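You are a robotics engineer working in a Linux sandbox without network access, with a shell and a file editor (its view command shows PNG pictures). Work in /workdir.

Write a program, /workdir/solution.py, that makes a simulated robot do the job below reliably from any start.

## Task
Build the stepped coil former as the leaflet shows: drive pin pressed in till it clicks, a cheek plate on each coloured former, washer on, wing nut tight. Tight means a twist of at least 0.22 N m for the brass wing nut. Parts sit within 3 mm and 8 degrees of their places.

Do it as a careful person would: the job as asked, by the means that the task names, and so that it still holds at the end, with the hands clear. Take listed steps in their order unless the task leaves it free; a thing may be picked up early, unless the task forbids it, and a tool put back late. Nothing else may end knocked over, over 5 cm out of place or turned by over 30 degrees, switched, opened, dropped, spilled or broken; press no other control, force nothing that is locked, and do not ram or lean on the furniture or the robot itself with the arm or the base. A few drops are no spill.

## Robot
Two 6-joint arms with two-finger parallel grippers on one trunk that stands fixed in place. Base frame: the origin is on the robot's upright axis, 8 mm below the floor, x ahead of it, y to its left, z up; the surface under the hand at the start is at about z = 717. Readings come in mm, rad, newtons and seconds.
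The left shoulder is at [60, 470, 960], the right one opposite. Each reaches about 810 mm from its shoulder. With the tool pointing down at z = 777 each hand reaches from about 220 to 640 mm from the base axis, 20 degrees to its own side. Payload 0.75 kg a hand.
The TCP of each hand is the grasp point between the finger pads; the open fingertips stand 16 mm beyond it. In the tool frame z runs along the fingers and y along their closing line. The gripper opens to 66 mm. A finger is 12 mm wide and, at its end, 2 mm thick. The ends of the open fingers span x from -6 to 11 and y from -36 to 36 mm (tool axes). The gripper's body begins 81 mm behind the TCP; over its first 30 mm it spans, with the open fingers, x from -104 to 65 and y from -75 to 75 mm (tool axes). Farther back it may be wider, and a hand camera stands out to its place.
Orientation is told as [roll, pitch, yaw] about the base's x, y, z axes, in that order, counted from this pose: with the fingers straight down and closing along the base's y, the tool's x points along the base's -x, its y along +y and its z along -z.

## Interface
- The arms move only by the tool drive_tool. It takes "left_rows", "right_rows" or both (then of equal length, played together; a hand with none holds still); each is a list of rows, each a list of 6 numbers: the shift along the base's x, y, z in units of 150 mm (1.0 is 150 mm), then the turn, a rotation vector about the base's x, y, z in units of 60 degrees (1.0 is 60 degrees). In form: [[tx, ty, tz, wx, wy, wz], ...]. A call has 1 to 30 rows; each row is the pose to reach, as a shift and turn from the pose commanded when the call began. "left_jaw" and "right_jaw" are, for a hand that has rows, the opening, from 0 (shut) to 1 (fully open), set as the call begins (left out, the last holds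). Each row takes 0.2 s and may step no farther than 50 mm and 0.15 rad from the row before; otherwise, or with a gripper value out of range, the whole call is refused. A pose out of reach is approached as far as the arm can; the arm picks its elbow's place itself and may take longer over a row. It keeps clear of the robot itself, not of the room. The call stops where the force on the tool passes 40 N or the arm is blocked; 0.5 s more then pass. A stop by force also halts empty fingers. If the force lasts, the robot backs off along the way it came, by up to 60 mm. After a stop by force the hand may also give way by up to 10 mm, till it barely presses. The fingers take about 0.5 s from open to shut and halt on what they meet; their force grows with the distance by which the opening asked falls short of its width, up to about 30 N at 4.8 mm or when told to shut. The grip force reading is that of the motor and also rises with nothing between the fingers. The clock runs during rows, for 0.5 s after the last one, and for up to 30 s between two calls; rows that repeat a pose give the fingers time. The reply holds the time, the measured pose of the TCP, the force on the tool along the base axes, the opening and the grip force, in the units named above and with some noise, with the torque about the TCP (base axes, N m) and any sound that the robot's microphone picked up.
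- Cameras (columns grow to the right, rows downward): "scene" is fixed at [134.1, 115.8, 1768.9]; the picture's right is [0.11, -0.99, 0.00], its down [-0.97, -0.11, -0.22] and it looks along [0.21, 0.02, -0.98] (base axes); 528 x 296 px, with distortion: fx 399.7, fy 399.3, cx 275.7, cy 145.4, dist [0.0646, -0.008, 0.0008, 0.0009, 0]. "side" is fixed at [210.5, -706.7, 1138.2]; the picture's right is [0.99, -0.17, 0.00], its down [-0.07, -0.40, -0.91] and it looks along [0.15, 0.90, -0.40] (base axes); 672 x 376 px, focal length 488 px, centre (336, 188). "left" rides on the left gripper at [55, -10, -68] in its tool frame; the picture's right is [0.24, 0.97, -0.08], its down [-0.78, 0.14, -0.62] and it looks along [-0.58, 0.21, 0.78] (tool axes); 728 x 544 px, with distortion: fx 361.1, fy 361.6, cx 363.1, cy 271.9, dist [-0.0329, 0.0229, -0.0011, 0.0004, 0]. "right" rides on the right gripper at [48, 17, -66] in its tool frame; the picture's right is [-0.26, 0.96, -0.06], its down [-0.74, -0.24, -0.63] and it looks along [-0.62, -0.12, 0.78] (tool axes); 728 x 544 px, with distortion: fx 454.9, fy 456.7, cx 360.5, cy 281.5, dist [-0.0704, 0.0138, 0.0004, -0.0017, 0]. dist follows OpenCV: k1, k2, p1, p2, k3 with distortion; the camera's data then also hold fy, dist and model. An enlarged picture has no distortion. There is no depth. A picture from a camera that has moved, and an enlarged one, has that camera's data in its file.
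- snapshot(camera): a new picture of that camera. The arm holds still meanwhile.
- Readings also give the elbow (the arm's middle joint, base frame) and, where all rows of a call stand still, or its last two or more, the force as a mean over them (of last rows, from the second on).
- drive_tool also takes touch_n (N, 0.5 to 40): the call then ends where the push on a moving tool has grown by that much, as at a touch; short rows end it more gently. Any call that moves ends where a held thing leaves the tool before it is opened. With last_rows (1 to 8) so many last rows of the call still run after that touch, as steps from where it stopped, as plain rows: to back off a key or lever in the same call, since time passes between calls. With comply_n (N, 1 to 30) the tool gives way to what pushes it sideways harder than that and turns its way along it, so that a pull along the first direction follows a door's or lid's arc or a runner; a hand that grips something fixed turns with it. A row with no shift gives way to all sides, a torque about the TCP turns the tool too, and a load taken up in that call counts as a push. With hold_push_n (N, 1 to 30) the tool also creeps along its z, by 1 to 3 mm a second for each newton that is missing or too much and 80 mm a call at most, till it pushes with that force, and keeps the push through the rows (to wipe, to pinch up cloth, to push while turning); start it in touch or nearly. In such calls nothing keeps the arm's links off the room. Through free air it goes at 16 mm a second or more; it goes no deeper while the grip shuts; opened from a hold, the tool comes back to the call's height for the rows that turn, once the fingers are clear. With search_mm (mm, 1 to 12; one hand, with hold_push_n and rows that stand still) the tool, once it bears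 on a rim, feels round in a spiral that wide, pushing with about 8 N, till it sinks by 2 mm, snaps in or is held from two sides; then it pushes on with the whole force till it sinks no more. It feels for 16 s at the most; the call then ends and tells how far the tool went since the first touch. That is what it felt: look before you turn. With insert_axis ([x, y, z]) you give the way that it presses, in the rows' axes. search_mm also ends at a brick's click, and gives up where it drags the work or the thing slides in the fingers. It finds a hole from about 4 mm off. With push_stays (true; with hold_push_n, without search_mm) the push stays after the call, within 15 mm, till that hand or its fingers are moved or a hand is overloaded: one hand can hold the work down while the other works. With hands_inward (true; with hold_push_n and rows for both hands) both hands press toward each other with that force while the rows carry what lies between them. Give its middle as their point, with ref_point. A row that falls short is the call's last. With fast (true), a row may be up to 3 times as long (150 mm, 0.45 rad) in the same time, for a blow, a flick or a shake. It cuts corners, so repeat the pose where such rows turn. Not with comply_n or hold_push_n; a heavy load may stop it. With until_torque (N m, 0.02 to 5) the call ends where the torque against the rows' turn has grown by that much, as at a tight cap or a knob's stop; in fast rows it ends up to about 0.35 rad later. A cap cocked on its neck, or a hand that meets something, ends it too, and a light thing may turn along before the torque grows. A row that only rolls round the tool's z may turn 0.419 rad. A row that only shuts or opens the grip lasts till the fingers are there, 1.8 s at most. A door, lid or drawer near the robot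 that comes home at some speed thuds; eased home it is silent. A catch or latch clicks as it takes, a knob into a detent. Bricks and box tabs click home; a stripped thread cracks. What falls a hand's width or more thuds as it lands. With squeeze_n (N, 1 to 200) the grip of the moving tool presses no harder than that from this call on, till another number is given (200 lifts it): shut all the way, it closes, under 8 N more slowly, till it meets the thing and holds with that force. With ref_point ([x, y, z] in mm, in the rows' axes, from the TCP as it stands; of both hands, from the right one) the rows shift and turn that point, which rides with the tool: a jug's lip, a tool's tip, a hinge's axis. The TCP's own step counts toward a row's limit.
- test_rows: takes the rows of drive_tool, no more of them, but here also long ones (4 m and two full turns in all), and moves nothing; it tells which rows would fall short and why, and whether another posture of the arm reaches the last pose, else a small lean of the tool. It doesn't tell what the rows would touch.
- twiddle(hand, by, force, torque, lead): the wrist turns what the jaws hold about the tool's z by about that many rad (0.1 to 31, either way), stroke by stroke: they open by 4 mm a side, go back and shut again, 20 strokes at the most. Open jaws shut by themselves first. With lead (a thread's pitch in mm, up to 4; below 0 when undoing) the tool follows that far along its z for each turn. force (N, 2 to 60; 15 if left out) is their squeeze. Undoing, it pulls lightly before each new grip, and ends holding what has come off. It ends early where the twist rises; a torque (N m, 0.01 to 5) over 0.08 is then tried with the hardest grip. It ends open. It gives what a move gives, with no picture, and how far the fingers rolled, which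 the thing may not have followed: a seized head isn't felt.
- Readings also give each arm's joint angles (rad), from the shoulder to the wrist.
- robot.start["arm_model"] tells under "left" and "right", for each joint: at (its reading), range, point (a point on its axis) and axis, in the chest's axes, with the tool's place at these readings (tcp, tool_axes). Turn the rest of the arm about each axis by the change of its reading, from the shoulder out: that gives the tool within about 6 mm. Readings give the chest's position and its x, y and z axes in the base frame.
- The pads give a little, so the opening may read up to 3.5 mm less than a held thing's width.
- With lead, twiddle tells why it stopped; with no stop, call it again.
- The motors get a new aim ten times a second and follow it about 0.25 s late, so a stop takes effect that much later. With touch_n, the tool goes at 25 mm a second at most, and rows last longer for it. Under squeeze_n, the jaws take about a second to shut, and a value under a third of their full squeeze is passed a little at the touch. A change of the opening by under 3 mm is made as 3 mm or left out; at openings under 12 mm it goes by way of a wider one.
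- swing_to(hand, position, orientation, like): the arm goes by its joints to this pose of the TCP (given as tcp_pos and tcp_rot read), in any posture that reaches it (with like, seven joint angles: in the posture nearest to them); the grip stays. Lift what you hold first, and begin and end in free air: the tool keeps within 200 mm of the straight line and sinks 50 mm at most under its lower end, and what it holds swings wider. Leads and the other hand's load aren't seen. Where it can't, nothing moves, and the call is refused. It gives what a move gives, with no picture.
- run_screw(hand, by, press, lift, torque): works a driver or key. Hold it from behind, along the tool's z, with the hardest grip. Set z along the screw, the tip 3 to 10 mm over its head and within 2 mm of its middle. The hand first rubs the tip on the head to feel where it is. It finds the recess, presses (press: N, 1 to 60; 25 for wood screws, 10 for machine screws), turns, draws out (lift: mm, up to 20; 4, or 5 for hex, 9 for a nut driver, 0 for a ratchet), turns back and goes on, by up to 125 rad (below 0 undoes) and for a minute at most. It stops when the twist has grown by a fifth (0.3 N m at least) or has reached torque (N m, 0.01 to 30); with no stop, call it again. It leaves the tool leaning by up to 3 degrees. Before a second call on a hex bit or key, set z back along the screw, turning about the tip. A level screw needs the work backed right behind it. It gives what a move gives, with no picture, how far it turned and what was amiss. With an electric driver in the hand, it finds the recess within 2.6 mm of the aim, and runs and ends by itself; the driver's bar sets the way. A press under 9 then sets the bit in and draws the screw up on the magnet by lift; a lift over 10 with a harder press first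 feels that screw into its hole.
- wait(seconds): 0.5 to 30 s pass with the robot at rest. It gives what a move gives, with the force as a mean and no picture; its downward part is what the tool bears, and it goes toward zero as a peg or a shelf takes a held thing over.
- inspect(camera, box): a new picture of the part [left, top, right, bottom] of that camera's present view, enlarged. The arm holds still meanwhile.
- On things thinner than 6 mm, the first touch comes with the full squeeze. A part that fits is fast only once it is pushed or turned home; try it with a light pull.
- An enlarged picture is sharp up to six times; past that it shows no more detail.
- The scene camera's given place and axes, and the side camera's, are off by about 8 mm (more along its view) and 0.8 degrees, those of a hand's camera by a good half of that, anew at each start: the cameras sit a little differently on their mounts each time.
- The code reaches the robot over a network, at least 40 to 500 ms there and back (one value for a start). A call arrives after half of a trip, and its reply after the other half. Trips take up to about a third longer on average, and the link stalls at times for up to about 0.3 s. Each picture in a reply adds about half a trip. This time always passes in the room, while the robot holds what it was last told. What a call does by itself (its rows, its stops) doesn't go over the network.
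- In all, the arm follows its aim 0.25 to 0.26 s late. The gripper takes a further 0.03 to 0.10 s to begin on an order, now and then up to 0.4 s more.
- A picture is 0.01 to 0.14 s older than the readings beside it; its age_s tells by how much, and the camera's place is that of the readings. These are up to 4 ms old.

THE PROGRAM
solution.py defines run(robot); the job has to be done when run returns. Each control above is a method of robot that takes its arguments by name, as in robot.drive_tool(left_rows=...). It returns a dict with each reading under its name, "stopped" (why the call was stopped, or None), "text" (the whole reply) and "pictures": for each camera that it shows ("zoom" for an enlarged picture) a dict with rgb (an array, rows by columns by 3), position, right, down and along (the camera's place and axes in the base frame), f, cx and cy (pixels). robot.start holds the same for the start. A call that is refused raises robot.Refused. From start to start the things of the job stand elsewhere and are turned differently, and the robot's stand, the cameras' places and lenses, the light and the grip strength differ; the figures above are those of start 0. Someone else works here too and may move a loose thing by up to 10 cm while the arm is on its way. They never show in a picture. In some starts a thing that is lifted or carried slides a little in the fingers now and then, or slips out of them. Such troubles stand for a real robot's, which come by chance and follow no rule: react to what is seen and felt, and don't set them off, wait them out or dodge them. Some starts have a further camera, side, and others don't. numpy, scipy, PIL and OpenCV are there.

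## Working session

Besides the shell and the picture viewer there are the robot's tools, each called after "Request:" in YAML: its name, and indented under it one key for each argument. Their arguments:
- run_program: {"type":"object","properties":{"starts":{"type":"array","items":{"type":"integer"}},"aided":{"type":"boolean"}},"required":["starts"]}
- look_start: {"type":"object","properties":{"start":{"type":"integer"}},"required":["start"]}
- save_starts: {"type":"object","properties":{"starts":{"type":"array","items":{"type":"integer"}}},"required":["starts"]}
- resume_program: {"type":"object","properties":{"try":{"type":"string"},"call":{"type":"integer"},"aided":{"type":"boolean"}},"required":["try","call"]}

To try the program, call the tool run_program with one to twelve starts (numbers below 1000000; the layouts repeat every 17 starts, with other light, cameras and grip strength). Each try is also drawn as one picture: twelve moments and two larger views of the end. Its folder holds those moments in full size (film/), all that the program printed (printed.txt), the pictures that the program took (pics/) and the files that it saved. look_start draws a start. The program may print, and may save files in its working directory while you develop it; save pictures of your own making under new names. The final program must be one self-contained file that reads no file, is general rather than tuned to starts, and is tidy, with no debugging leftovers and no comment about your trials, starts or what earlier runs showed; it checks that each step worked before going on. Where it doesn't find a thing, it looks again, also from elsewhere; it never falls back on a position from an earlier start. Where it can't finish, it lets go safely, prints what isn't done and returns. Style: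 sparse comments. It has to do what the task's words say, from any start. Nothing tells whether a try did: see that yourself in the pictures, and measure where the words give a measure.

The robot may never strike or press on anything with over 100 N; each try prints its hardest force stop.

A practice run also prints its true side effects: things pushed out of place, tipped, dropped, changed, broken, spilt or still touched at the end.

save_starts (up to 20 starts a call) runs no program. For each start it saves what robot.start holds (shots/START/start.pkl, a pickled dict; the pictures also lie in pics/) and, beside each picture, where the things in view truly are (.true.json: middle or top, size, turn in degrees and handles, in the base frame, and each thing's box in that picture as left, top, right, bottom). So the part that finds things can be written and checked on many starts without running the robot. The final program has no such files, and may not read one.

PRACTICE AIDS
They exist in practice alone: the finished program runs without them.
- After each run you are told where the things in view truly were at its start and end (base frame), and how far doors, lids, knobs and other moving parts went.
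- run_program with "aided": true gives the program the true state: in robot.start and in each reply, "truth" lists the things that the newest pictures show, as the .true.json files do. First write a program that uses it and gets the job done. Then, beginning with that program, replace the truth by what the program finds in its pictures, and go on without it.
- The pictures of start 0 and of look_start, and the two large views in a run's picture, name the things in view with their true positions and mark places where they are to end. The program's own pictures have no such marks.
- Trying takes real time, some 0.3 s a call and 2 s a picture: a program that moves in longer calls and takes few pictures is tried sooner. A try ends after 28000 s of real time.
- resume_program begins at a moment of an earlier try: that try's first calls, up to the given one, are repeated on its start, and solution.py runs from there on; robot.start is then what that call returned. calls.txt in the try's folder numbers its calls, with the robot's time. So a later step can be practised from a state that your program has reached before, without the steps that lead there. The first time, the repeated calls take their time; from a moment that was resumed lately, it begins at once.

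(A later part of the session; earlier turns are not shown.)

Request:
run_program:
  starts: [37,39,40,42,50,51,53,55,58,60]

```text
start 37: the program ran to its end; ended at 1776 s after 764 calls; force stops 0; side effects: none; picture: runs/052_start37/film.png
truly, at the start (base frame, mm): mandrel foot middle [456.0, 36.0, 760.0], turned 29.0 degrees; white former middle [458.0, -105.0, 713.0], turned 93.0 degrees; brown cheek plate middle [384.0, 385.0, 717.0], turned 6.0 degrees; blue former middle [329.0, -148.0, 713.0], turned 102.0 degrees; brown cheek plate middle [393.0, 298.0, 717.0], turned 6.0 degrees; green former middle [335.0, -234.0, 713.0], turned -56.0 degrees; brown cheek plate middle [402.0, 212.0, 717.0], turned 6.0 degrees; yellow former middle [423.0, -352.0, 713.0], turned -18.0 degrees; brown cheek plate middle [269.0, 379.0, 717.0], turned -19.0 degrees; red former middle [436.0, -287.0, 713.0], turned -53.0 degrees; brown cheek plate middle [280.0, 287.0, 717.0], turned -1.0 degrees; wide washer middle [286.0, 200.0, 717.0], turned 110.0 degrees; drive pin middle [335.0, -322.0, 752.0], turned -173.0 degrees; brass wing nut middle [359.0, -373.0, 711.0], turned -90.0 degrees; former board middle [381.0, -227.0, 714.0], turned -87.0 degrees; cheek board middle [335.0, 292.0, 708.0], turned -84.0 degrees
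truly, at the end (base frame, mm): mandrel foot middle [336.0, 2.0, 760.0], turned 50.0 degrees; white former middle [337.0, 2.0, 734.0], turned 50.0 degrees; brown cheek plate middle [336.0, 2.0, 802.0], turned -130.0 degrees; blue former middle [336.0, 2.0, 749.0], turned 50.0 degrees; brown cheek plate middle [336.0, 2.0, 772.0], turned -130.0 degrees; green former middle [336.0, 2.0, 765.0], turned -130.0 degrees; brown cheek plate middle [336.0, 2.0, 742.0], turned -130.0 degrees; yellow former middle [336.0, 2.0, 780.0], turned 50.0 degrees; brown cheek plate middle [336.0, 2.0, 787.0], turned -130.0 degrees; red former middle [337.0, 2.0, 795.0], turned 50.0 degrees; brown cheek plate middle [336.0, 2.0, 757.0], turned -130.0 degrees; wide washer middle [337.0, 2.0, 806.0], turned 131.0 degrees; drive pin middle [349.0, 16.0, 760.0], turned -167.0 degrees; brass wing nut middle [336.0, 2.0, 818.0], turned -162.0 degrees; cheek board middle [335.0, 292.0, 708.0], turned -84.0 degrees; former board middle [381.0, -227.0, 714.0], turned -87.0 degrees

start 39: the program ran to its end; ended at 1567 s after 788 calls; force stops 0; side effects: none; picture: runs/052_start39/film.png
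truly, at the start (base frame, mm): mandrel foot middle [514.0, 4.0, 765.0], turned -131.0 degrees; white former middle [368.0, -150.0, 716.0], turned 132.0 degrees; brown cheek plate middle [464.0, 365.0, 721.0], turned -9.0 degrees; blue former middle [495.0, -154.0, 716.0], turned -123.0 degrees; brown cheek plate middle [451.0, 281.0, 721.0], turned -9.0 degrees; green former middle [340.0, -239.0, 716.0], turned -71.0 degrees; brown cheek plate middle [438.0, 197.0, 721.0], turned -9.0 degrees; yellow former middle [455.0, -334.0, 716.0], turned 37.0 degrees; brown cheek plate middle [343.0, 384.0, 721.0], turned -9.0 degrees; red former middle [468.0, -242.0, 716.0], turned 3.0 degrees; brown cheek plate middle [326.0, 302.0, 721.0], turned -161.0 degrees; wide washer middle [317.0, 217.0, 720.0], turned -80.0 degrees; drive pin middle [369.0, -295.0, 757.0], turned 99.0 degrees; brass wing nut middle [370.0, -355.0, 721.0], turned 1.0 degrees; former board middle [407.0, -235.0, 717.0], turned -96.0 degrees; cheek board middle [391.0, 290.0, 711.0], turned -99.0 degrees
truly, at the end (base frame, mm): mandrel foot middle [361.0, 1.0, 765.0], turned -112.0 degrees; white former middle [361.0, 1.0, 738.0], turned 68.0 degrees; brown cheek plate middle [361.0, 0.0, 793.0], turned 67.0 degrees; blue former middle [361.0, 1.0, 754.0], turned -112.0 degrees; brown cheek plate middle [361.0, 1.0, 762.0], turned 68.0 degrees; green former middle [361.0, 1.0, 770.0], turned -112.0 degrees; brown cheek plate middle [361.0, 1.0, 746.0], turned 68.0 degrees; yellow former middle [361.0, 1.0, 786.0], turned 67.0 degrees; brown cheek plate middle [361.0, 1.0, 809.0], turned 67.0 degrees; red former middle [361.0, 1.0, 801.0], turned 67.0 degrees; brown cheek plate middle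 [361.0, 1.0, 778.0], turned -112.0 degrees; wide washer middle [361.0, 1.0, 813.0], turned 59.0 degrees; drive pin middle [353.0, -17.0, 765.0], turned 116.0 degrees; brass wing nut middle [361.0, 1.0, 825.0], turned -132.0 degrees; cheek board middle [391.0, 290.0, 711.0], turned -99.0 degrees; former board middle [407.0, -235.0, 717.0], turned -96.0 degrees

start 40: the program ran to its end; ended at 1515 s after 748 calls; force stops 0; side effects: none; picture: runs/052_start40/film.png
truly, at the start (base frame, mm): mandrel foot middle [357.0, 19.0, 771.0], turned -92.0 degrees; white former middle [299.0, -100.0, 724.0], turned 89.0 degrees; brown cheek plate middle [360.0, 350.0, 728.0], turned -1.0 degrees; blue former middle [382.0, -117.0, 724.0], turned -115.0 degrees; brown cheek plate middle [358.0, 256.0, 728.0], turned -1.0 degrees; green former middle [258.0, -235.0, 724.0], turned -119.0 degrees; brown cheek plate middle [357.0, 162.0, 728.0], turned -1.0 degrees; yellow former middle [267.0, -380.0, 721.0], turned -90.0 degrees; brown cheek plate middle [240.0, 349.0, 728.0], turned -14.0 degrees; red former middle [341.0, -245.0, 724.0], turned -161.0 degrees; brown cheek plate middle [240.0, 261.0, 728.0], turned 175.0 degrees; wide washer middle [236.0, 163.0, 727.0], turned -92.0 degrees; drive pin middle [235.0, -319.0, 764.0], turned 154.0 degrees; brass wing nut middle [352.0, -182.0, 729.0], turned -27.0 degrees; former board middle [302.0, -231.0, 725.0], turned -98.0 degrees; cheek board middle [298.0, 257.0, 718.0], turned -91.0 degrees
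truly, at the end (base frame, mm): mandrel foot middle [357.0, 19.0, 771.0], turned -93.0 degrees; white former middle [357.0, 19.0, 745.0], turned -93.0 degrees; brown cheek plate middle [357.0, 19.0, 800.0], turned -92.0 degrees; blue former middle [357.0, 19.0, 761.0], turned 88.0 degrees; brown cheek plate middle [357.0, 19.0, 769.0], turned -92.0 degrees; green former middle [357.0, 19.0, 776.0], turned 88.0 degrees; brown cheek plate middle [358.0, 19.0, 753.0], turned -92.0 degrees; yellow former middle [357.0, 19.0, 792.0], turned 88.0 degrees; brown cheek plate middle [358.0, 19.0, 815.0], turned 87.0 degrees; red former middle [357.0, 19.0, 808.0], turned 88.0 degrees; brown cheek plate middle [357.0, 19.0, 784.0], turned -92.0 degrees; wide washer middle [357.0, 19.0, 819.0], turned 41.0 degrees; drive pin middle [356.0, -1.0, 772.0], turned -167.0 degrees; brass wing nut middle [357.0, 19.0, 831.0], turned -171.0 degrees; cheek board middle [298.0, 257.0, 718.0], turned -91.0 degrees; former board middle [302.0, -231.0, 725.0], turned -98.0 degrees

start 42: the program ran to its end; ended at 1532 s after 795 calls; force stops 0; side effects: none; picture: runs/052_start42/film.png
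truly, at the start (base frame, mm): mandrel foot middle [358.0, 235.0, 772.0], turned -12.0 degrees; white former middle [390.0, 89.0, 725.0], turned 101.0 degrees; brown cheek plate middle [366.0, 571.0, 729.0], turned 5.0 degrees; blue former middle [313.0, 36.0, 725.0], turned -178.0 degrees; brown cheek plate middle [373.0, 477.0, 729.0], turned 5.0 degrees; green former middle [336.0, -38.0, 725.0], turned -143.0 degrees; brown cheek plate middle [381.0, 383.0, 729.0], turned 5.0 degrees; yellow former middle [417.0, -12.0, 725.0], turned -31.0 degrees; brown cheek plate middle [251.0, 565.0, 729.0], turned 13.0 degrees; red former middle [363.0, -147.0, 725.0], turned -12.0 degrees; brown cheek plate middle [255.0, 465.0, 729.0], turned 11.0 degrees; wide washer middle [264.0, 374.0, 728.0], turned -87.0 degrees; drive pin middle [364.0, -115.0, 765.0], turned 65.0 degrees; brass wing nut middle [309.0, -102.0, 730.0], turned -75.0 degrees; former board middle [385.0, -28.0, 726.0], turned -85.0 degrees; cheek board middle [315.0, 473.0, 719.0], turned -85.0 degrees
truly, at the end (base frame, mm): mandrel foot middle [358.0, 235.0, 772.0], turned -12.0 degrees; white former middle [359.0, 235.0, 746.0], turned 168.0 degrees; brown cheek plate middle [358.0, 235.0, 800.0], turned -13.0 degrees; blue former middle [358.0, 235.0, 762.0], turned 167.0 degrees; brown cheek plate middle [359.0, 235.0, 770.0], turned -13.0 degrees; green former middle [359.0, 235.0, 777.0], turned 167.0 degrees; brown cheek plate middle [358.0, 235.0, 754.0], turned -12.0 degrees; yellow former middle [358.0, 235.0, 793.0], turned 168.0 degrees; brown cheek plate middle [358.0, 235.0, 816.0], turned -12.0 degrees; red former middle [359.0, 235.0, 808.0], turned -12.0 degrees; brown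 cheek plate middle [358.0, 235.0, 785.0], turned -13.0 degrees; wide washer middle [358.0, 235.0, 819.0], turned -131.0 degrees; drive pin middle [377.0, 231.0, 773.0], turned -122.0 degrees; brass wing nut middle [358.0, 235.0, 831.0], turned -14.0 degrees; cheek board middle [315.0, 473.0, 719.0], turned -85.0 degrees; copper wire middle [583.0, 628.0, 720.0]

start 50: the program ran to its end; ended at 1407 s after 782 calls; force stops 0; side effects: none; picture: runs/052_start50/film.png
truly, at the start (base frame, mm): mandrel foot middle [384.0, 43.0, 766.0], turned -73.0 degrees; white former middle [347.0, -109.0, 718.0], turned -38.0 degrees; brown cheek plate middle [399.0, 389.0, 722.0], turned 1.0 degrees; blue former middle [269.0, -145.0, 718.0], turned 168.0 degrees; brown cheek plate middle [400.0, 298.0, 722.0], turned 1.0 degrees; green former middle [275.0, -228.0, 718.0], turned 94.0 degrees; brown cheek plate middle [401.0, 207.0, 722.0], turned 1.0 degrees; yellow former middle [412.0, -292.0, 718.0], turned 169.0 degrees; brown cheek plate middle [273.0, 389.0, 722.0], turned -2.0 degrees; red former middle [401.0, -193.0, 718.0], turned 72.0 degrees; brown cheek plate middle [281.0, 293.0, 722.0], turned 9.0 degrees; wide washer middle [278.0, 205.0, 722.0], turned 86.0 degrees; drive pin middle [322.0, -284.0, 758.0], turned 36.0 degrees; brass wing nut middle [295.0, -330.0, 723.0], turned 132.0 degrees; former board middle [336.0, -213.0, 719.0], turned -87.0 degrees; cheek board middle [339.0, 297.0, 712.0], turned -89.0 degrees
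truly, at the end (base frame, mm): mandrel foot middle [316.0, 11.0, 766.0], turned -72.0 degrees; white former middle [316.0, 11.0, 740.0], turned -72.0 degrees; brown cheek plate middle [316.0, 11.0, 810.0], turned -73.0 degrees; blue former middle [316.0, 11.0, 755.0], turned -72.0 degrees; brown cheek plate middle [316.0, 11.0, 779.0], turned -73.0 degrees; green former middle [316.0, 11.0, 771.0], turned 108.0 degrees; brown cheek plate middle [316.0, 11.0, 748.0], turned -72.0 degrees; yellow former middle [316.0, 11.0, 787.0], turned -73.0 degrees; brown cheek plate middle [316.0, 11.0, 795.0], turned -73.0 degrees; red former middle [316.0, 11.0, 802.0], turned 107.0 degrees; brown cheek plate middle [316.0, 11.0, 763.0], turned -72.0 degrees; wide washer middle [316.0, 11.0, 814.0], turned 49.0 degrees; drive pin middle [322.0, -8.0, 766.0], turned 93.0 degrees; brass wing nut middle [316.0, 11.0, 826.0], turned -94.0 degrees; cheek board middle [338.0, 297.0, 712.0], turned -89.0 degrees; former board middle [336.0, -213.0, 719.0], turned -87.0 degrees

start 51: the program ran to its end; ended at 1798 s after 807 calls; force stops 0; side effects: none; picture: runs/052_start51/film.png
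truly, at the start (base frame, mm): mandrel foot middle [371.0, 133.0, 777.0], turned 21.0 degrees; white former middle [279.0, 23.0, 731.0], turned -151.0 degrees; brown cheek plate middle [357.0, 507.0, 737.0], turned 4.0 degrees; blue former middle [382.0, 17.0, 731.0], turned -143.0 degrees; brown cheek plate middle [364.0, 417.0, 737.0], turned 4.0 degrees; green former middle [308.0, -109.0, 731.0], turned -61.0 degrees; brown cheek plate middle [371.0, 326.0, 737.0], turned 4.0 degrees; yellow former middle [305.0, -230.0, 723.0], turned -146.0 degrees; brown cheek plate middle [228.0, 499.0, 737.0], turned 12.0 degrees; red former middle [362.0, -98.0, 731.0], turned 142.0 degrees; brown cheek plate middle [241.0, 407.0, 737.0], turned -176.0 degrees; wide washer middle [248.0, 317.0, 736.0], turned 92.0 degrees; drive pin middle [305.0, -175.0, 770.0], turned 123.0 degrees; brass wing nut middle [249.0, -136.0, 736.0], turned 75.0 degrees; former board middle [337.0, -76.0, 732.0], turned -92.0 degrees; cheek board middle [303.0, 412.0, 726.0], turned -86.0 degrees
truly, at the end (base frame, mm): mandrel foot middle [301.0, 128.0, 777.0], turned 43.0 degrees; white former middle [301.0, 128.0, 752.0], turned -137.0 degrees; brown cheek plate middle [302.0, 128.0, 820.0], turned -139.0 degrees; blue former middle [301.0, 128.0, 767.0], turned -137.0 degrees; brown cheek plate middle [302.0, 128.0, 790.0], turned -137.0 degrees; green former middle [302.0, 128.0, 782.0], turned 43.0 degrees; brown cheek plate middle [301.0, 128.0, 759.0], turned -137.0 degrees; yellow former middle [301.0, 128.0, 797.0], turned 43.0 degrees; brown cheek plate middle [301.0, 128.0, 805.0], turned -137.0 degrees; red former middle [302.0, 128.0, 813.0], turned 43.0 degrees; brown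 cheek plate middle [302.0, 128.0, 775.0], turned 43.0 degrees; wide washer middle [301.0, 128.0, 824.0], turned 69.0 degrees; drive pin middle [315.0, 141.0, 778.0], turned -7.0 degrees; brass wing nut middle [301.0, 128.0, 835.0], turned -120.0 degrees; cheek board middle [303.0, 412.0, 726.0], turned -86.0 degrees; copper wire middle [563.0, 565.0, 726.0]

start 53: the program ran to its end; ended at 1802 s after 872 calls; force stops 0; side effects: none; picture: runs/052_start53/film.png
truly, at the start (base frame, mm): mandrel foot middle [431.0, 135.0, 766.0], turned -161.0 degrees; white former middle [309.0, -35.0, 721.0], turned -101.0 degrees; brown cheek plate middle [435.0, 495.0, 726.0], turned -8.0 degrees; blue former middle [425.0, -35.0, 721.0], turned 23.0 degrees; brown cheek plate middle [423.0, 411.0, 726.0], turned -8.0 degrees; green former middle [322.0, -131.0, 721.0], turned 87.0 degrees; brown cheek plate middle [411.0, 327.0, 726.0], turned -8.0 degrees; yellow former middle [360.0, -225.0, 721.0], turned -3.0 degrees; brown cheek plate middle [317.0, 515.0, 726.0], turned -5.0 degrees; red former middle [379.0, -111.0, 721.0], turned -122.0 degrees; brown cheek plate middle [304.0, 431.0, 726.0], turned 157.0 degrees; wide washer middle [293.0, 342.0, 726.0], turned -89.0 degrees; drive pin middle [308.0, -202.0, 759.0], turned 127.0 degrees; brass wing nut middle [280.0, -209.0, 725.0], turned 79.0 degrees; former board middle [344.0, -108.0, 722.0], turned -97.0 degrees; cheek board middle [365.0, 419.0, 716.0], turned -98.0 degrees
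truly, at the end (base frame, mm): mandrel foot middle [302.0, 95.0, 766.0], turned -141.0 degrees; white former middle [301.0, 95.0, 741.0], turned -141.0 degrees; brown cheek plate middle [301.0, 95.0, 808.0], turned -141.0 degrees; blue former middle [301.0, 95.0, 756.0], turned 39.0 degrees; brown cheek plate middle [302.0, 95.0, 778.0], turned -141.0 degrees; green former middle [301.0, 95.0, 771.0], turned -141.0 degrees; brown cheek plate middle [301.0, 95.0, 749.0], turned -141.0 degrees; yellow former middle [301.0, 95.0, 786.0], turned -141.0 degrees; brown cheek plate middle [301.0, 95.0, 793.0], turned -141.0 degrees; red former middle [301.0, 95.0, 801.0], turned 39.0 degrees; brown cheek plate middle [301.0, 95.0, 764.0], turned 39.0 degrees; wide washer middle [302.0, 95.0, 811.0], turned -112.0 degrees; drive pin middle [287.0, 83.0, 767.0], turned -163.0 degrees; brass wing nut middle [302.0, 95.0, 823.0], turned -129.0 degrees; cheek board middle [365.0, 419.0, 716.0], turned -98.0 degrees; copper wire middle [665.0, 484.0, 716.0]

start 55: the program ran to its end; ended at 1815 s after 840 calls; force stops 0; side effects: none; picture: runs/052_start55/film.png
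truly, at the start (base frame, mm): mandrel foot middle [371.0, 167.0, 769.0], turned -147.0 degrees; white former middle [397.0, -6.0, 721.0], turned -172.0 degrees; brown cheek plate middle [348.0, 529.0, 724.0], turned 6.0 degrees; blue former middle [298.0, -30.0, 721.0], turned 135.0 degrees; brown cheek plate middle [357.0, 445.0, 724.0], turned 6.0 degrees; green former middle [329.0, -105.0, 721.0], turned 157.0 degrees; brown cheek plate middle [366.0, 361.0, 724.0], turned 6.0 degrees; yellow former middle [424.0, -209.0, 721.0], turned -78.0 degrees; brown cheek plate middle [231.0, 518.0, 724.0], turned -169.0 degrees; red former middle [429.0, -73.0, 721.0], turned 153.0 degrees; brown cheek plate middle [243.0, 436.0, 724.0], turned -179.0 degrees; wide washer middle [248.0, 348.0, 723.0], turned -84.0 degrees; drive pin middle [370.0, -203.0, 761.0], turned 128.0 degrees; brass wing nut middle [309.0, -185.0, 726.0], turned 114.0 degrees; former board middle [378.0, -88.0, 722.0], turned -74.0 degrees; cheek board middle [299.0, 439.0, 714.0], turned -84.0 degrees
truly, at the end (base frame, mm): mandrel foot middle [281.0, 103.0, 769.0], turned -153.0 degrees; white former middle [281.0, 103.0, 742.0], turned -153.0 degrees; brown cheek plate middle [281.0, 103.0, 813.0], turned 29.0 degrees; blue former middle [281.0, 103.0, 758.0], turned -153.0 degrees; brown cheek plate middle [281.0, 103.0, 782.0], turned 27.0 degrees; green former middle [281.0, 102.0, 774.0], turned -154.0 degrees; brown cheek plate middle [281.0, 103.0, 750.0], turned -153.0 degrees; yellow former middle [281.0, 103.0, 790.0], turned -153.0 degrees; brown cheek plate middle [281.0, 103.0, 797.0], turned 26.0 degrees; red former middle [281.0, 103.0, 805.0], turned -152.0 degrees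; brown cheek plate middle [281.0, 103.0, 766.0], turned 27.0 degrees; wide washer middle [281.0, 103.0, 817.0], turned -129.0 degrees; drive pin middle [263.0, 94.0, 769.0], turned 123.0 degrees; brass wing nut middle [281.0, 103.0, 829.0], turned 164.0 degrees; cheek board middle [299.0, 439.0, 714.0], turned -84.0 degrees; copper wire middle [569.0, 582.0, 715.0]

start 58: the program ran to its end; ended at 1488 s after 795 calls; force stops 0; side effects: none; picture: runs/052_start58/film.png
truly, at the start (base frame, mm): mandrel foot middle [488.0, 38.0, 772.0], turned 30.0 degrees; white former middle [425.0, -136.0, 724.0], turned 170.0 degrees; brown cheek plate middle [466.0, 355.0, 730.0], turned -5.0 degrees; blue former middle [304.0, -89.0, 724.0], turned -37.0 degrees; brown cheek plate middle [458.0, 266.0, 730.0], turned -5.0 degrees; green former middle [323.0, -362.0, 716.0], turned 171.0 degrees; brown cheek plate middle [449.0, 177.0, 730.0], turned -5.0 degrees; yellow former middle [337.0, -225.0, 724.0], turned -152.0 degrees; brown cheek plate middle [349.0, 362.0, 730.0], turned 155.0 degrees; red former middle [422.0, -223.0, 724.0], turned 113.0 degrees; brown cheek plate middle [337.0, 281.0, 730.0], turned 174.0 degrees; wide washer middle [329.0, 188.0, 729.0], turned 114.0 degrees; drive pin middle [333.0, -263.0, 764.0], turned -62.0 degrees; brass wing nut middle [251.0, -279.0, 729.0], turned -67.0 degrees; cheek board middle [399.0, 272.0, 719.0], turned -95.0 degrees; former board middle [357.0, -197.0, 725.0], turned -95.0 degrees
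truly, at the end (base frame, mm): mandrel foot middle [338.0, 10.0, 772.0], turned 71.0 degrees; white former middle [338.0, 10.0, 746.0], turned -109.0 degrees; brown cheek plate middle [338.0, 10.0, 816.0], turned -110.0 degrees; blue former middle [338.0, 10.0, 761.0], turned 71.0 degrees; brown cheek plate middle [338.0, 10.0, 785.0], turned -109.0 degrees; green former middle [338.0, 10.0, 777.0], turned -109.0 degrees; brown cheek plate middle [338.0, 10.0, 753.0], turned -109.0 degrees; yellow former middle [338.0, 10.0, 793.0], turned -110.0 degrees; brown cheek plate middle [338.0, 10.0, 800.0], turned 70.0 degrees; red former middle [338.0, 10.0, 808.0], turned 70.0 degrees; brown cheek plate middle [338.0, 10.0, 769.0], turned 71.0 degrees; wide washer middle [338.0, 10.0, 819.0], turned 89.0 degrees; drive pin middle [344.0, 29.0, 772.0], turned -7.0 degrees; brass wing nut middle [338.0, 10.0, 832.0], turned -175.0 degrees; cheek board middle [399.0, 272.0, 719.0], turned -95.0 degrees; former board middle [357.0, -197.0, 725.0], turned -95.0 degrees

start 60: the program ran to its end; ended at 1862 s after 829 calls; force stops 0; side effects: none; picture: runs/052_start60/film.png
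truly, at the start (base frame, mm): mandrel foot middle [435.0, 139.0, 764.0], turned 73.0 degrees; white former middle [429.0, -15.0, 717.0], turned -117.0 degrees; brown cheek plate middle [459.0, 524.0, 721.0], turned -12.0 degrees; blue former middle [318.0, 35.0, 717.0], turned -25.0 degrees; brown cheek plate middle [442.0, 442.0, 721.0], turned -12.0 degrees; green former middle [302.0, -44.0, 717.0], turned -13.0 degrees; brown cheek plate middle [425.0, 360.0, 721.0], turned -12.0 degrees; yellow former middle [346.0, -204.0, 717.0], turned 83.0 degrees; brown cheek plate middle [346.0, 548.0, 721.0], turned -12.0 degrees; red former middle [389.0, -91.0, 717.0], turned 96.0 degrees; brown cheek plate middle [329.0, 463.0, 721.0], turned 168.0 degrees; wide washer middle [309.0, 380.0, 721.0], turned -87.0 degrees; drive pin middle [292.0, -139.0, 757.0], turned 37.0 degrees; brass wing nut middle [259.0, -156.0, 722.0], turned 62.0 degrees; cheek board middle [385.0, 454.0, 711.0], turned -102.0 degrees; former board middle [353.0, -73.0, 718.0], turned -98.0 degrees
truly, at the end (base frame, mm): mandrel foot middle [435.0, 139.0, 764.0], turned 73.0 degrees; white former middle [435.0, 139.0, 738.0], turned 73.0 degrees; brown cheek plate middle [435.0, 138.0, 793.0], turned -107.0 degrees; blue former middle [435.0, 138.0, 754.0], turned -107.0 degrees; brown cheek plate middle [435.0, 138.0, 762.0], turned -107.0 degrees; green former middle [435.0, 139.0, 769.0], turned -107.0 degrees; brown cheek plate middle [435.0, 138.0, 746.0], turned -107.0 degrees; yellow former middle [435.0, 138.0, 785.0], turned -107.0 degrees; brown cheek plate middle [434.0, 138.0, 808.0], turned -108.0 degrees; red former middle [434.0, 139.0, 801.0], turned -107.0 degrees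; brown cheek plate middle [435.0, 139.0, 777.0], turned 73.0 degrees; wide washer middle [434.0, 139.0, 812.0], turned -86.0 degrees; drive pin middle [441.0, 157.0, 765.0], turned -53.0 degrees; brass wing nut middle [435.0, 139.0, 824.0], turned 172.0 degrees; cheek board middle [385.0, 454.0, 711.0], turned -102.0 degrees; copper wire middle [675.0, 514.0, 711.0]
```

```bash
cd /workdir && cmp solution.py final_052.py && cmp solution.py runs/052_start60/solution.py && echo same; for d in runs/052_*; do echo "$d: $(wc -c < $d/printed.txt) bytes printed; $(ls $d | tr '\n' ' ')"; head -c 300 $d/printed.txt; done; tail -5 runs/052_start37/calls.txt; grep -h TIGHT runs/044_*/notes.txt
```

```text
same
runs/052_start37: 0 bytes printed; calls.txt film film.png pics printed.txt solution.py 
runs/052_start39: 0 bytes printed; calls.txt film film.png pics printed.txt solution.py 
runs/052_start40: 0 bytes printed; calls.txt film film.png pics printed.txt solution.py 
runs/052_start42: 0 bytes printed; calls.txt film film.png pics printed.txt solution.py 
runs/052_start50: 0 bytes printed; calls.txt film film.png pics printed.txt solution.py 
runs/052_start51: 0 bytes printed; calls.txt film film.png pics printed.txt solution.py 
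runs/052_start53: 0 bytes printed; calls.txt film film.png pics printed.txt solution.py 
runs/052_start55: 0 bytes printed; calls.txt film film.png pics printed.txt solution.py 
runs/052_start58: 0 bytes printed; calls.txt film film.png pics printed.txt solution.py 
runs/052_start60: 0 bytes printed; calls.txt film film.png pics printed.txt solution.py 
760 1764.0 s drive_tool
761 1764.5 s inspect
762 1766.7 s drive_tool
763 1769.1 s drive_tool
764 1775.4 s drive_tool
834 TIGHT [0.05 0.18 0.26 0.4  0.52]
840 TIGHT [-0.    0.09  0.28  0.31  0.43]
813 TIGHT [0.03 0.04 0.21 0.3  0.41]
765 TIGHT [ 0.    0.01 -0.03  0.01  0.42]
782 TIGHT [0.05 0.06 0.3  0.37 0.5 ]
874 TIGHT [0.04 0.13 0.28 0.38 0.49]
813 TIGHT [0.02 0.03 0.23 0.34 0.44]
803 TIGHT [0.04 0.09 0.27 0.38 0.56]
812 TIGHT [-0.01 -0.04  0.22  0.37  0.46]
```

View /workdir/runs/052_start58/film.png

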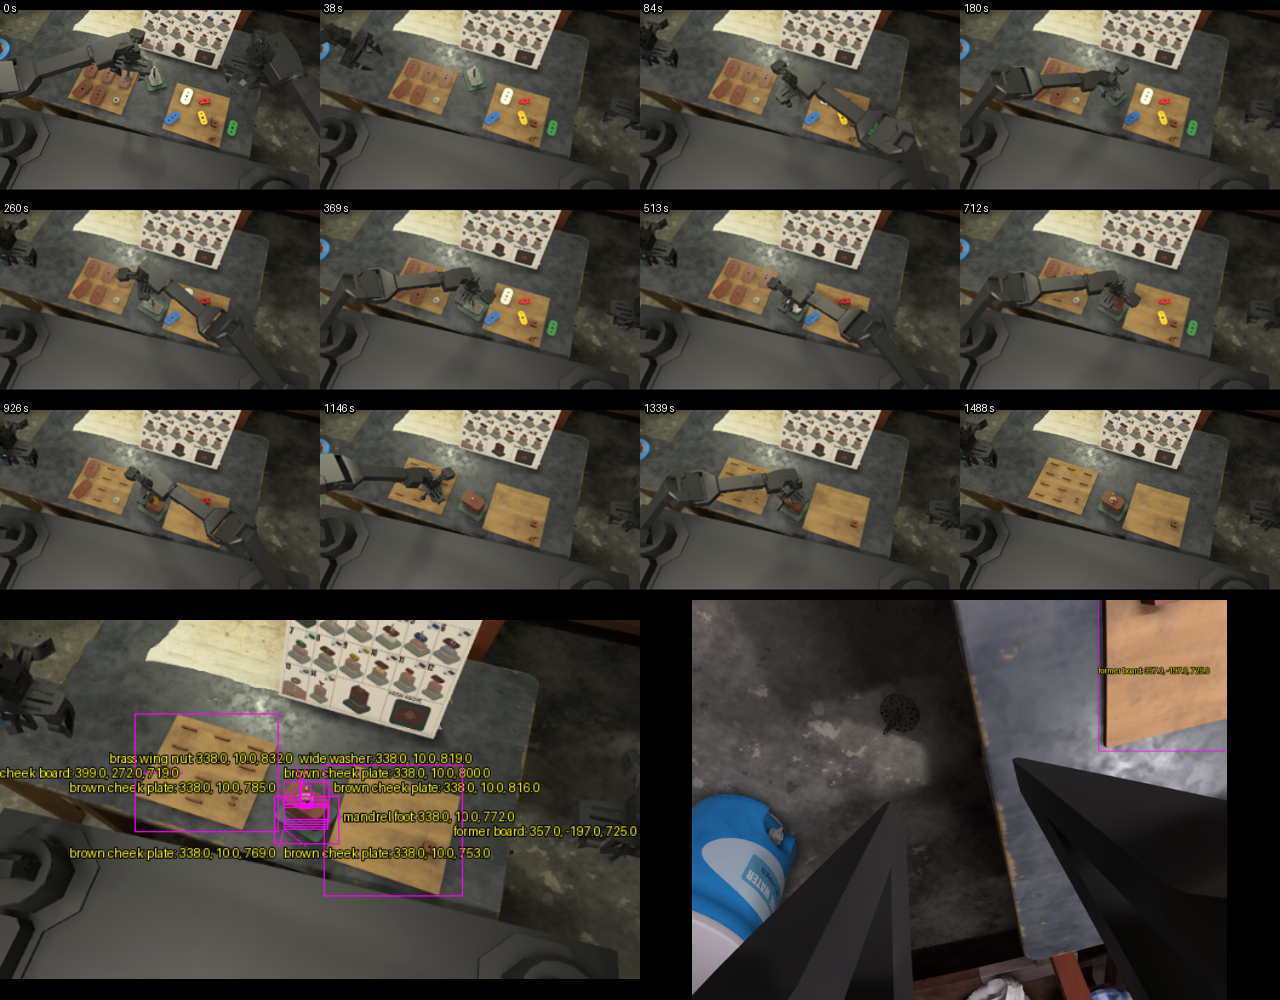

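Request:
run_program:
  starts: [61,62,63,64,65,66,103]

```text
start 61: the program ran to its end; ended at 1482 s after 785 calls; force stops 0; side effects: none; picture: runs/053_start61/film.png
truly, at the start (base frame, mm): mandrel foot middle [343.0, 194.0, 761.0], turned 127.0 degrees; white former middle [300.0, 43.0, 715.0], turned -175.0 degrees; brown cheek plate middle [359.0, 573.0, 720.0], turned -2.0 degrees; blue former middle [405.0, 39.0, 715.0], turned 145.0 degrees; brown cheek plate middle [357.0, 485.0, 720.0], turned -2.0 degrees; green former middle [342.0, -30.0, 715.0], turned 143.0 degrees; brown cheek plate middle [354.0, 398.0, 720.0], turned -2.0 degrees; yellow former middle [354.0, -124.0, 715.0], turned -75.0 degrees; brown cheek plate middle [232.0, 577.0, 720.0], turned -2.0 degrees; red former middle [406.0, -91.0, 715.0], turned -159.0 degrees; brown cheek plate middle [229.0, 495.0, 720.0], turned 173.0 degrees; wide washer middle [226.0, 402.0, 720.0], turned -111.0 degrees; drive pin middle [323.0, -146.0, 754.0], turned 40.0 degrees; brass wing nut middle [260.0, -98.0, 719.0], turned 119.0 degrees; cheek board middle [293.0, 487.0, 710.0], turned -92.0 degrees; former board middle [351.0, -37.0, 715.0], turned -91.0 degrees
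truly, at the end (base frame, mm): mandrel foot middle [343.0, 194.0, 761.0], turned 127.0 degrees; white former middle [343.0, 194.0, 736.0], turned 127.0 degrees; brown cheek plate middle [343.0, 194.0, 789.0], turned -54.0 degrees; blue former middle [343.0, 194.0, 751.0], turned 127.0 degrees; brown cheek plate middle [343.0, 194.0, 759.0], turned -53.0 degrees; green former middle [343.0, 194.0, 766.0], turned -53.0 degrees; brown cheek plate middle [343.0, 194.0, 743.0], turned -53.0 degrees; yellow former middle [343.0, 194.0, 782.0], turned 126.0 degrees; brown cheek plate middle [343.0, 195.0, 804.0], turned -54.0 degrees; red former middle [343.0, 194.0, 797.0], turned 126.0 degrees; brown cheek plate middle [343.0, 195.0, 774.0], turned 126.0 degrees; wide washer middle [342.0, 195.0, 808.0], turned -148.0 degrees; drive pin middle [331.0, 210.0, 762.0], turned -13.0 degrees; brass wing nut middle [343.0, 194.0, 820.0], turned 21.0 degrees; cheek board middle [293.0, 487.0, 710.0], turned -92.0 degrees; copper wire middle [560.0, 629.0, 709.0]

start 62: the program ran to its end; ended at 1562 s after 782 calls; force stops 0; side effects: none; picture: runs/053_start62/film.png
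truly, at the start (base frame, mm): mandrel foot middle [448.0, 113.0, 778.0], turned -85.0 degrees; white former middle [321.0, -18.0, 731.0], turned -37.0 degrees; brown cheek plate middle [452.0, 461.0, 735.0], turned -9.0 degrees; blue former middle [296.0, -71.0, 731.0], turned 150.0 degrees; brown cheek plate middle [437.0, 367.0, 735.0], turned -9.0 degrees; green former middle [417.0, -15.0, 731.0], turned 150.0 degrees; brown cheek plate middle [423.0, 273.0, 735.0], turned -9.0 degrees; yellow former middle [419.0, -82.0, 731.0], turned 113.0 degrees; brown cheek plate middle [330.0, 479.0, 735.0], turned -9.0 degrees; red former middle [326.0, -250.0, 728.0], turned -72.0 degrees; brown cheek plate middle [315.0, 385.0, 735.0], turned -9.0 degrees; wide washer middle [301.0, 291.0, 734.0], turned -101.0 degrees; drive pin middle [283.0, -191.0, 771.0], turned -14.0 degrees; brass wing nut middle [332.0, -137.0, 736.0], turned -143.0 degrees; former board middle [350.0, -103.0, 732.0], turned -104.0 degrees; cheek board middle [376.0, 376.0, 725.0], turned -99.0 degrees
truly, at the end (base frame, mm): mandrel foot middle [347.0, 115.0, 778.0], turned -57.0 degrees; white former middle [347.0, 116.0, 752.0], turned -57.0 degrees; brown cheek plate middle [348.0, 115.0, 807.0], turned -59.0 degrees; blue former middle [347.0, 116.0, 768.0], turned 123.0 degrees; brown cheek plate middle [348.0, 115.0, 776.0], turned -57.0 degrees; green former middle [347.0, 115.0, 783.0], turned -57.0 degrees; brown cheek plate middle [347.0, 116.0, 760.0], turned -57.0 degrees; yellow former middle [348.0, 115.0, 799.0], turned 122.0 degrees; brown cheek plate middle [348.0, 116.0, 822.0], turned -59.0 degrees; red former middle [348.0, 116.0, 814.0], turned -59.0 degrees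; brown cheek plate middle [347.0, 115.0, 791.0], turned -57.0 degrees; wide washer middle [347.0, 116.0, 825.0], turned -96.0 degrees; drive pin middle [358.0, 99.0, 779.0], turned -119.0 degrees; brass wing nut middle [347.0, 115.0, 837.0], turned -94.0 degrees; cheek board middle [376.0, 376.0, 725.0], turned -99.0 degrees; copper wire middle [654.0, 510.0, 726.0]

start 63: the program ran to its end; ended at 1356 s after 746 calls; force stops 0; side effects: none; picture: runs/053_start63/film.png
truly, at the start (base frame, mm): mandrel foot middle [393.0, -32.0, 768.0], turned 160.0 degrees; white former middle [257.0, -185.0, 722.0], turned 176.0 degrees; brown cheek plate middle [438.0, 310.0, 727.0], turned -6.0 degrees; blue former middle [361.0, -333.0, 722.0], turned 6.0 degrees; brown cheek plate middle [428.0, 217.0, 727.0], turned -6.0 degrees; green former middle [356.0, -200.0, 722.0], turned -88.0 degrees; brown cheek plate middle [419.0, 125.0, 727.0], turned -6.0 degrees; yellow former middle [307.0, -390.0, 722.0], turned 174.0 degrees; brown cheek plate middle [303.0, 320.0, 727.0], turned -173.0 degrees; red former middle [390.0, -266.0, 722.0], turned 179.0 degrees; brown cheek plate middle [300.0, 233.0, 727.0], turned 176.0 degrees; wide washer middle [287.0, 139.0, 727.0], turned 66.0 degrees; drive pin middle [254.0, -350.0, 761.0], turned 163.0 degrees; brass wing nut middle [225.0, -355.0, 727.0], turned 146.0 degrees; former board middle [309.0, -272.0, 723.0], turned -94.0 degrees; cheek board middle [363.0, 224.0, 717.0], turned -96.0 degrees
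truly, at the end (base frame, mm): mandrel foot middle [346.0, -8.0, 768.0], turned 172.0 degrees; white former middle [346.0, -8.0, 743.0], turned 171.0 degrees; brown cheek plate middle [346.0, -8.0, 810.0], turned -10.0 degrees; blue former middle [346.0, -8.0, 758.0], turned -8.0 degrees; brown cheek plate middle [346.0, -8.0, 765.0], turned -9.0 degrees; green former middle [346.0, -8.0, 773.0], turned 172.0 degrees; brown cheek plate middle [346.0, -8.0, 750.0], turned -8.0 degrees; yellow former middle [346.0, -8.0, 788.0], turned 171.0 degrees; brown cheek plate middle [346.0, -8.0, 795.0], turned 171.0 degrees; red former middle [346.0, -8.0, 803.0], turned 171.0 degrees; brown cheek plate middle [346.0, -8.0, 780.0], turned -9.0 degrees; wide washer middle [346.0, -8.0, 814.0], turned 139.0 degrees; drive pin middle [327.0, -5.0, 768.0], turned 123.0 degrees; brass wing nut middle [346.0, -8.0, 826.0], turned 136.0 degrees; former board middle [309.0, -272.0, 723.0], turned -94.0 degrees; cheek board middle [366.0, 224.0, 717.0], turned -97.0 degrees

start 64: the program ran to its end; ended at 1483 s after 817 calls; force stops 0; side effects: none; picture: runs/053_start64/film.png
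truly, at the start (base frame, mm): mandrel foot middle [371.0, 163.0, 775.0], turned 122.0 degrees; white former middle [327.0, 18.0, 728.0], turned -153.0 degrees; brown cheek plate middle [339.0, 535.0, 732.0], turned 5.0 degrees; blue former middle [449.0, 24.0, 728.0], turned -180.0 degrees; brown cheek plate middle [346.0, 450.0, 732.0], turned 5.0 degrees; green former middle [399.0, -210.0, 725.0], turned -161.0 degrees; brown cheek plate middle [353.0, 366.0, 732.0], turned 5.0 degrees; yellow former middle [412.0, -137.0, 728.0], turned 107.0 degrees; brown cheek plate middle [224.0, 527.0, 732.0], turned 12.0 degrees; red former middle [410.0, -78.0, 728.0], turned 179.0 degrees; brown cheek plate middle [231.0, 440.0, 732.0], turned -10.0 degrees; wide washer middle [233.0, 356.0, 732.0], turned -95.0 degrees; drive pin middle [339.0, -171.0, 768.0], turned -96.0 degrees; brass wing nut middle [330.0, -66.0, 733.0], turned 79.0 degrees; former board middle [373.0, -61.0, 729.0], turned -91.0 degrees; cheek board middle [286.0, 446.0, 723.0], turned -85.0 degrees
truly, at the end (base frame, mm): mandrel foot middle [292.0, 151.0, 775.0], turned 140.0 degrees; white former middle [292.0, 152.0, 750.0], turned 140.0 degrees; brown cheek plate middle [292.0, 151.0, 819.0], turned -40.0 degrees; blue former middle [292.0, 152.0, 765.0], turned 140.0 degrees; brown cheek plate middle [292.0, 151.0, 788.0], turned -41.0 degrees; green former middle [292.0, 152.0, 780.0], turned 140.0 degrees; brown cheek plate middle [292.0, 151.0, 757.0], turned -40.0 degrees; yellow former middle [292.0, 151.0, 796.0], turned -41.0 degrees; brown cheek plate middle [291.0, 151.0, 803.0], turned -40.0 degrees; red former middle [292.0, 151.0, 811.0], turned 140.0 degrees; brown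 cheek plate middle [292.0, 152.0, 773.0], turned -40.0 degrees; wide washer middle [291.0, 151.0, 822.0], turned -100.0 degrees; drive pin middle [277.0, 164.0, 776.0], turned 36.0 degrees; brass wing nut middle [292.0, 151.0, 834.0], turned 77.0 degrees; cheek board middle [286.0, 445.0, 723.0], turned -85.0 degrees; copper wire middle [584.0, 590.0, 723.0]

start 65: the program ran to its end; ended at 1591 s after 912 calls; force stops 0; side effects: none; picture: runs/053_start65/film.png
truly, at the start (base frame, mm): mandrel foot middle [340.0, 129.0, 762.0], turned 4.0 degrees; white former middle [361.0, -6.0, 716.0], turned 139.0 degrees; brown cheek plate middle [357.0, 493.0, 721.0], turned 2.0 degrees; blue former middle [260.0, -25.0, 716.0], turned 55.0 degrees; brown cheek plate middle [360.0, 405.0, 721.0], turned 2.0 degrees; green former middle [287.0, -240.0, 714.0], turned 81.0 degrees; brown cheek plate middle [364.0, 316.0, 721.0], turned 2.0 degrees; yellow former middle [356.0, -238.0, 709.0], turned -175.0 degrees; brown cheek plate middle [241.0, 489.0, 721.0], turned -18.0 degrees; red former middle [346.0, -72.0, 716.0], turned -171.0 degrees; brown cheek plate middle [241.0, 402.0, 721.0], turned 167.0 degrees; wide washer middle [243.0, 312.0, 720.0], turned 73.0 degrees; drive pin middle [293.0, -194.0, 754.0], turned -105.0 degrees; brass wing nut middle [236.0, -197.0, 721.0], turned 82.0 degrees; former board middle [319.0, -97.0, 717.0], turned -88.0 degrees; cheek board middle [300.0, 403.0, 711.0], turned -88.0 degrees
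truly, at the end (base frame, mm): mandrel foot middle [300.0, 91.0, 762.0], turned -6.0 degrees; white former middle [300.0, 91.0, 737.0], turned 175.0 degrees; brown cheek plate middle [300.0, 92.0, 803.0], turned -7.0 degrees; blue former middle [300.0, 91.0, 752.0], turned 175.0 degrees; brown cheek plate middle [300.0, 91.0, 774.0], turned -5.0 degrees; green former middle [300.0, 91.0, 766.0], turned -5.0 degrees; brown cheek plate middle [300.0, 91.0, 744.0], turned -5.0 degrees; yellow former middle [300.0, 91.0, 781.0], turned 174.0 degrees; brown cheek plate middle [300.0, 91.0, 788.0], turned -6.0 degrees; red former middle [300.0, 92.0, 796.0], turned 174.0 degrees; brown cheek plate middle [300.0, 91.0, 759.0], turned 175.0 degrees; wide washer middle [300.0, 92.0, 806.0], turned 39.0 degrees; drive pin middle [318.0, 89.0, 762.0], turned 89.0 degrees; brass wing nut middle [300.0, 91.0, 818.0], turned -128.0 degrees; cheek board middle [303.0, 396.0, 711.0], turned -89.0 degrees; copper wire middle [570.0, 544.0, 712.0]

start 66: the program ran to its end; ended at 2241 s after 989 calls; force stops 0; side effects: none; picture: runs/053_start66/film.png
truly, at the start (base frame, mm): mandrel foot middle [471.0, 150.0, 775.0], turned -22.0 degrees; white former middle [303.0, 21.0, 726.0], turned -48.0 degrees; brown cheek plate middle [413.0, 533.0, 731.0], turned 0.0 degrees; blue former middle [426.0, 4.0, 726.0], turned -92.0 degrees; brown cheek plate middle [413.0, 444.0, 731.0], turned 0.0 degrees; green former middle [310.0, -69.0, 726.0], turned -54.0 degrees; brown cheek plate middle [413.0, 355.0, 731.0], turned 0.0 degrees; yellow former middle [380.0, -123.0, 726.0], turned -154.0 degrees; brown cheek plate middle [289.0, 536.0, 731.0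], turned -168.0 degrees; red former middle [411.0, -67.0, 726.0], turned 142.0 degrees; brown cheek plate middle [289.0, 443.0, 731.0], turned 15.0 degrees; wide washer middle [284.0, 355.0, 731.0], turned -94.0 degrees; drive pin middle [327.0, -153.0, 767.0], turned -134.0 degrees; brass wing nut middle [358.0, -179.0, 731.0], turned 0.0 degrees; former board middle [358.0, -66.0, 727.0], turned -91.0 degrees; cheek board middle [350.0, 444.0, 721.0], turned -90.0 degrees
truly, at the end (base frame, mm): mandrel foot middle [416.0, 217.0, 775.0], turned -25.0 degrees; white former middle [416.0, 217.0, 748.0], turned -25.0 degrees; brown cheek plate middle [416.0, 217.0, 804.0], turned -25.0 degrees; blue former middle [416.0, 217.0, 764.0], turned -25.0 degrees; brown cheek plate middle [416.0, 217.0, 772.0], turned -25.0 degrees; green former middle [416.0, 217.0, 780.0], turned -25.0 degrees; brown cheek plate middle [416.0, 217.0, 756.0], turned -25.0 degrees; yellow former middle [416.0, 217.0, 796.0], turned 155.0 degrees; brown cheek plate middle [416.0, 217.0, 820.0], turned 154.0 degrees; red former middle [416.0, 217.0, 812.0], turned 155.0 degrees; brown cheek plate middle [416.0, 217.0, 788.0], turned -25.0 degrees; wide washer middle [416.0, 217.0, 823.0], turned -85.0 degrees; drive pin middle [434.0, 208.0, 775.0], turned 106.0 degrees; brass wing nut middle [416.0, 217.0, 836.0], turned -118.0 degrees; cheek board middle [350.0, 444.0, 721.0], turned -90.0 degrees; copper wire middle [628.0, 567.0, 721.0]

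start 103: the program ran to its end; ended at 3164 s after 1019 calls; force stops 0; side effects: none; picture: runs/053_start103/film.png
truly, at the start (base frame, mm): mandrel foot middle [371.0, 20.0, 772.0], turned 25.0 degrees; white former middle [260.0, -163.0, 727.0], turned 10.0 degrees; brown cheek plate middle [364.0, 360.0, 732.0], turned 3.0 degrees; blue former middle [268.0, -267.0, 727.0], turned 78.0 degrees; brown cheek plate middle [368.0, 274.0, 732.0], turned 3.0 degrees; green former middle [347.0, -181.0, 727.0], turned 23.0 degrees; brown cheek plate middle [372.0, 188.0, 732.0], turned 3.0 degrees; yellow former middle [352.0, -341.0, 727.0], turned 130.0 degrees; brown cheek plate middle [240.0, 356.0, 732.0], turned 10.0 degrees; red former middle [386.0, -259.0, 727.0], turned 63.0 degrees; brown cheek plate middle [242.0, 264.0, 732.0], turned 167.0 degrees; wide washer middle [245.0, 182.0, 731.0], turned 111.0 degrees; drive pin middle [247.0, -316.0, 765.0], turned 88.0 degrees; brass wing nut middle [196.0, -320.0, 731.0], turned -179.0 degrees; former board middle [300.0, -247.0, 728.0], turned -92.0 degrees; coil former leaflet middle [648.0, -65.0, 847.0], turned -93.0 degrees
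truly, at the end (base frame, mm): mandrel foot middle [347.0, 5.0, 772.0], turned 13.0 degrees; white former middle [260.0, -163.0, 727.0], turned 10.0 degrees; brown cheek plate middle [364.0, 360.0, 732.0], turned 3.0 degrees; blue former middle [268.0, -267.0, 727.0], turned 78.0 degrees; brown cheek plate middle [368.0, 274.0, 732.0], turned 3.0 degrees; green former middle [347.0, -181.0, 727.0], turned 23.0 degrees; brown cheek plate middle [372.0, 188.0, 732.0], turned 3.0 degrees; yellow former middle [352.0, -341.0, 727.0], turned 130.0 degrees; brown cheek plate middle [240.0, 356.0, 732.0], turned 10.0 degrees; red former middle [386.0, -259.0, 727.0], turned 63.0 degrees; brown cheek plate middle [242.0, 264.0, 732.0], turned 167.0 degrees; wide washer middle [245.0, 182.0, 731.0], turned 111.0 degrees; drive pin middle [167.0, -37.0, 716.0], turned 30.0 degrees; brass wing nut middle [196.0, -320.0, 731.0], turned -179.0 degrees; cheek board middle [305.0, 271.0, 722.0], turned -87.0 degrees; former board middle [300.0, -247.0, 728.0], turned -92.0 degrees
Stopped: the drive pin is nowhere to be seen. Not done: drive pin, white former, cheek plate, blue former, cheek plate, green former, cheek plate, yellow former, cheek plate, red former, cheek plate, washer, wing nut
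```

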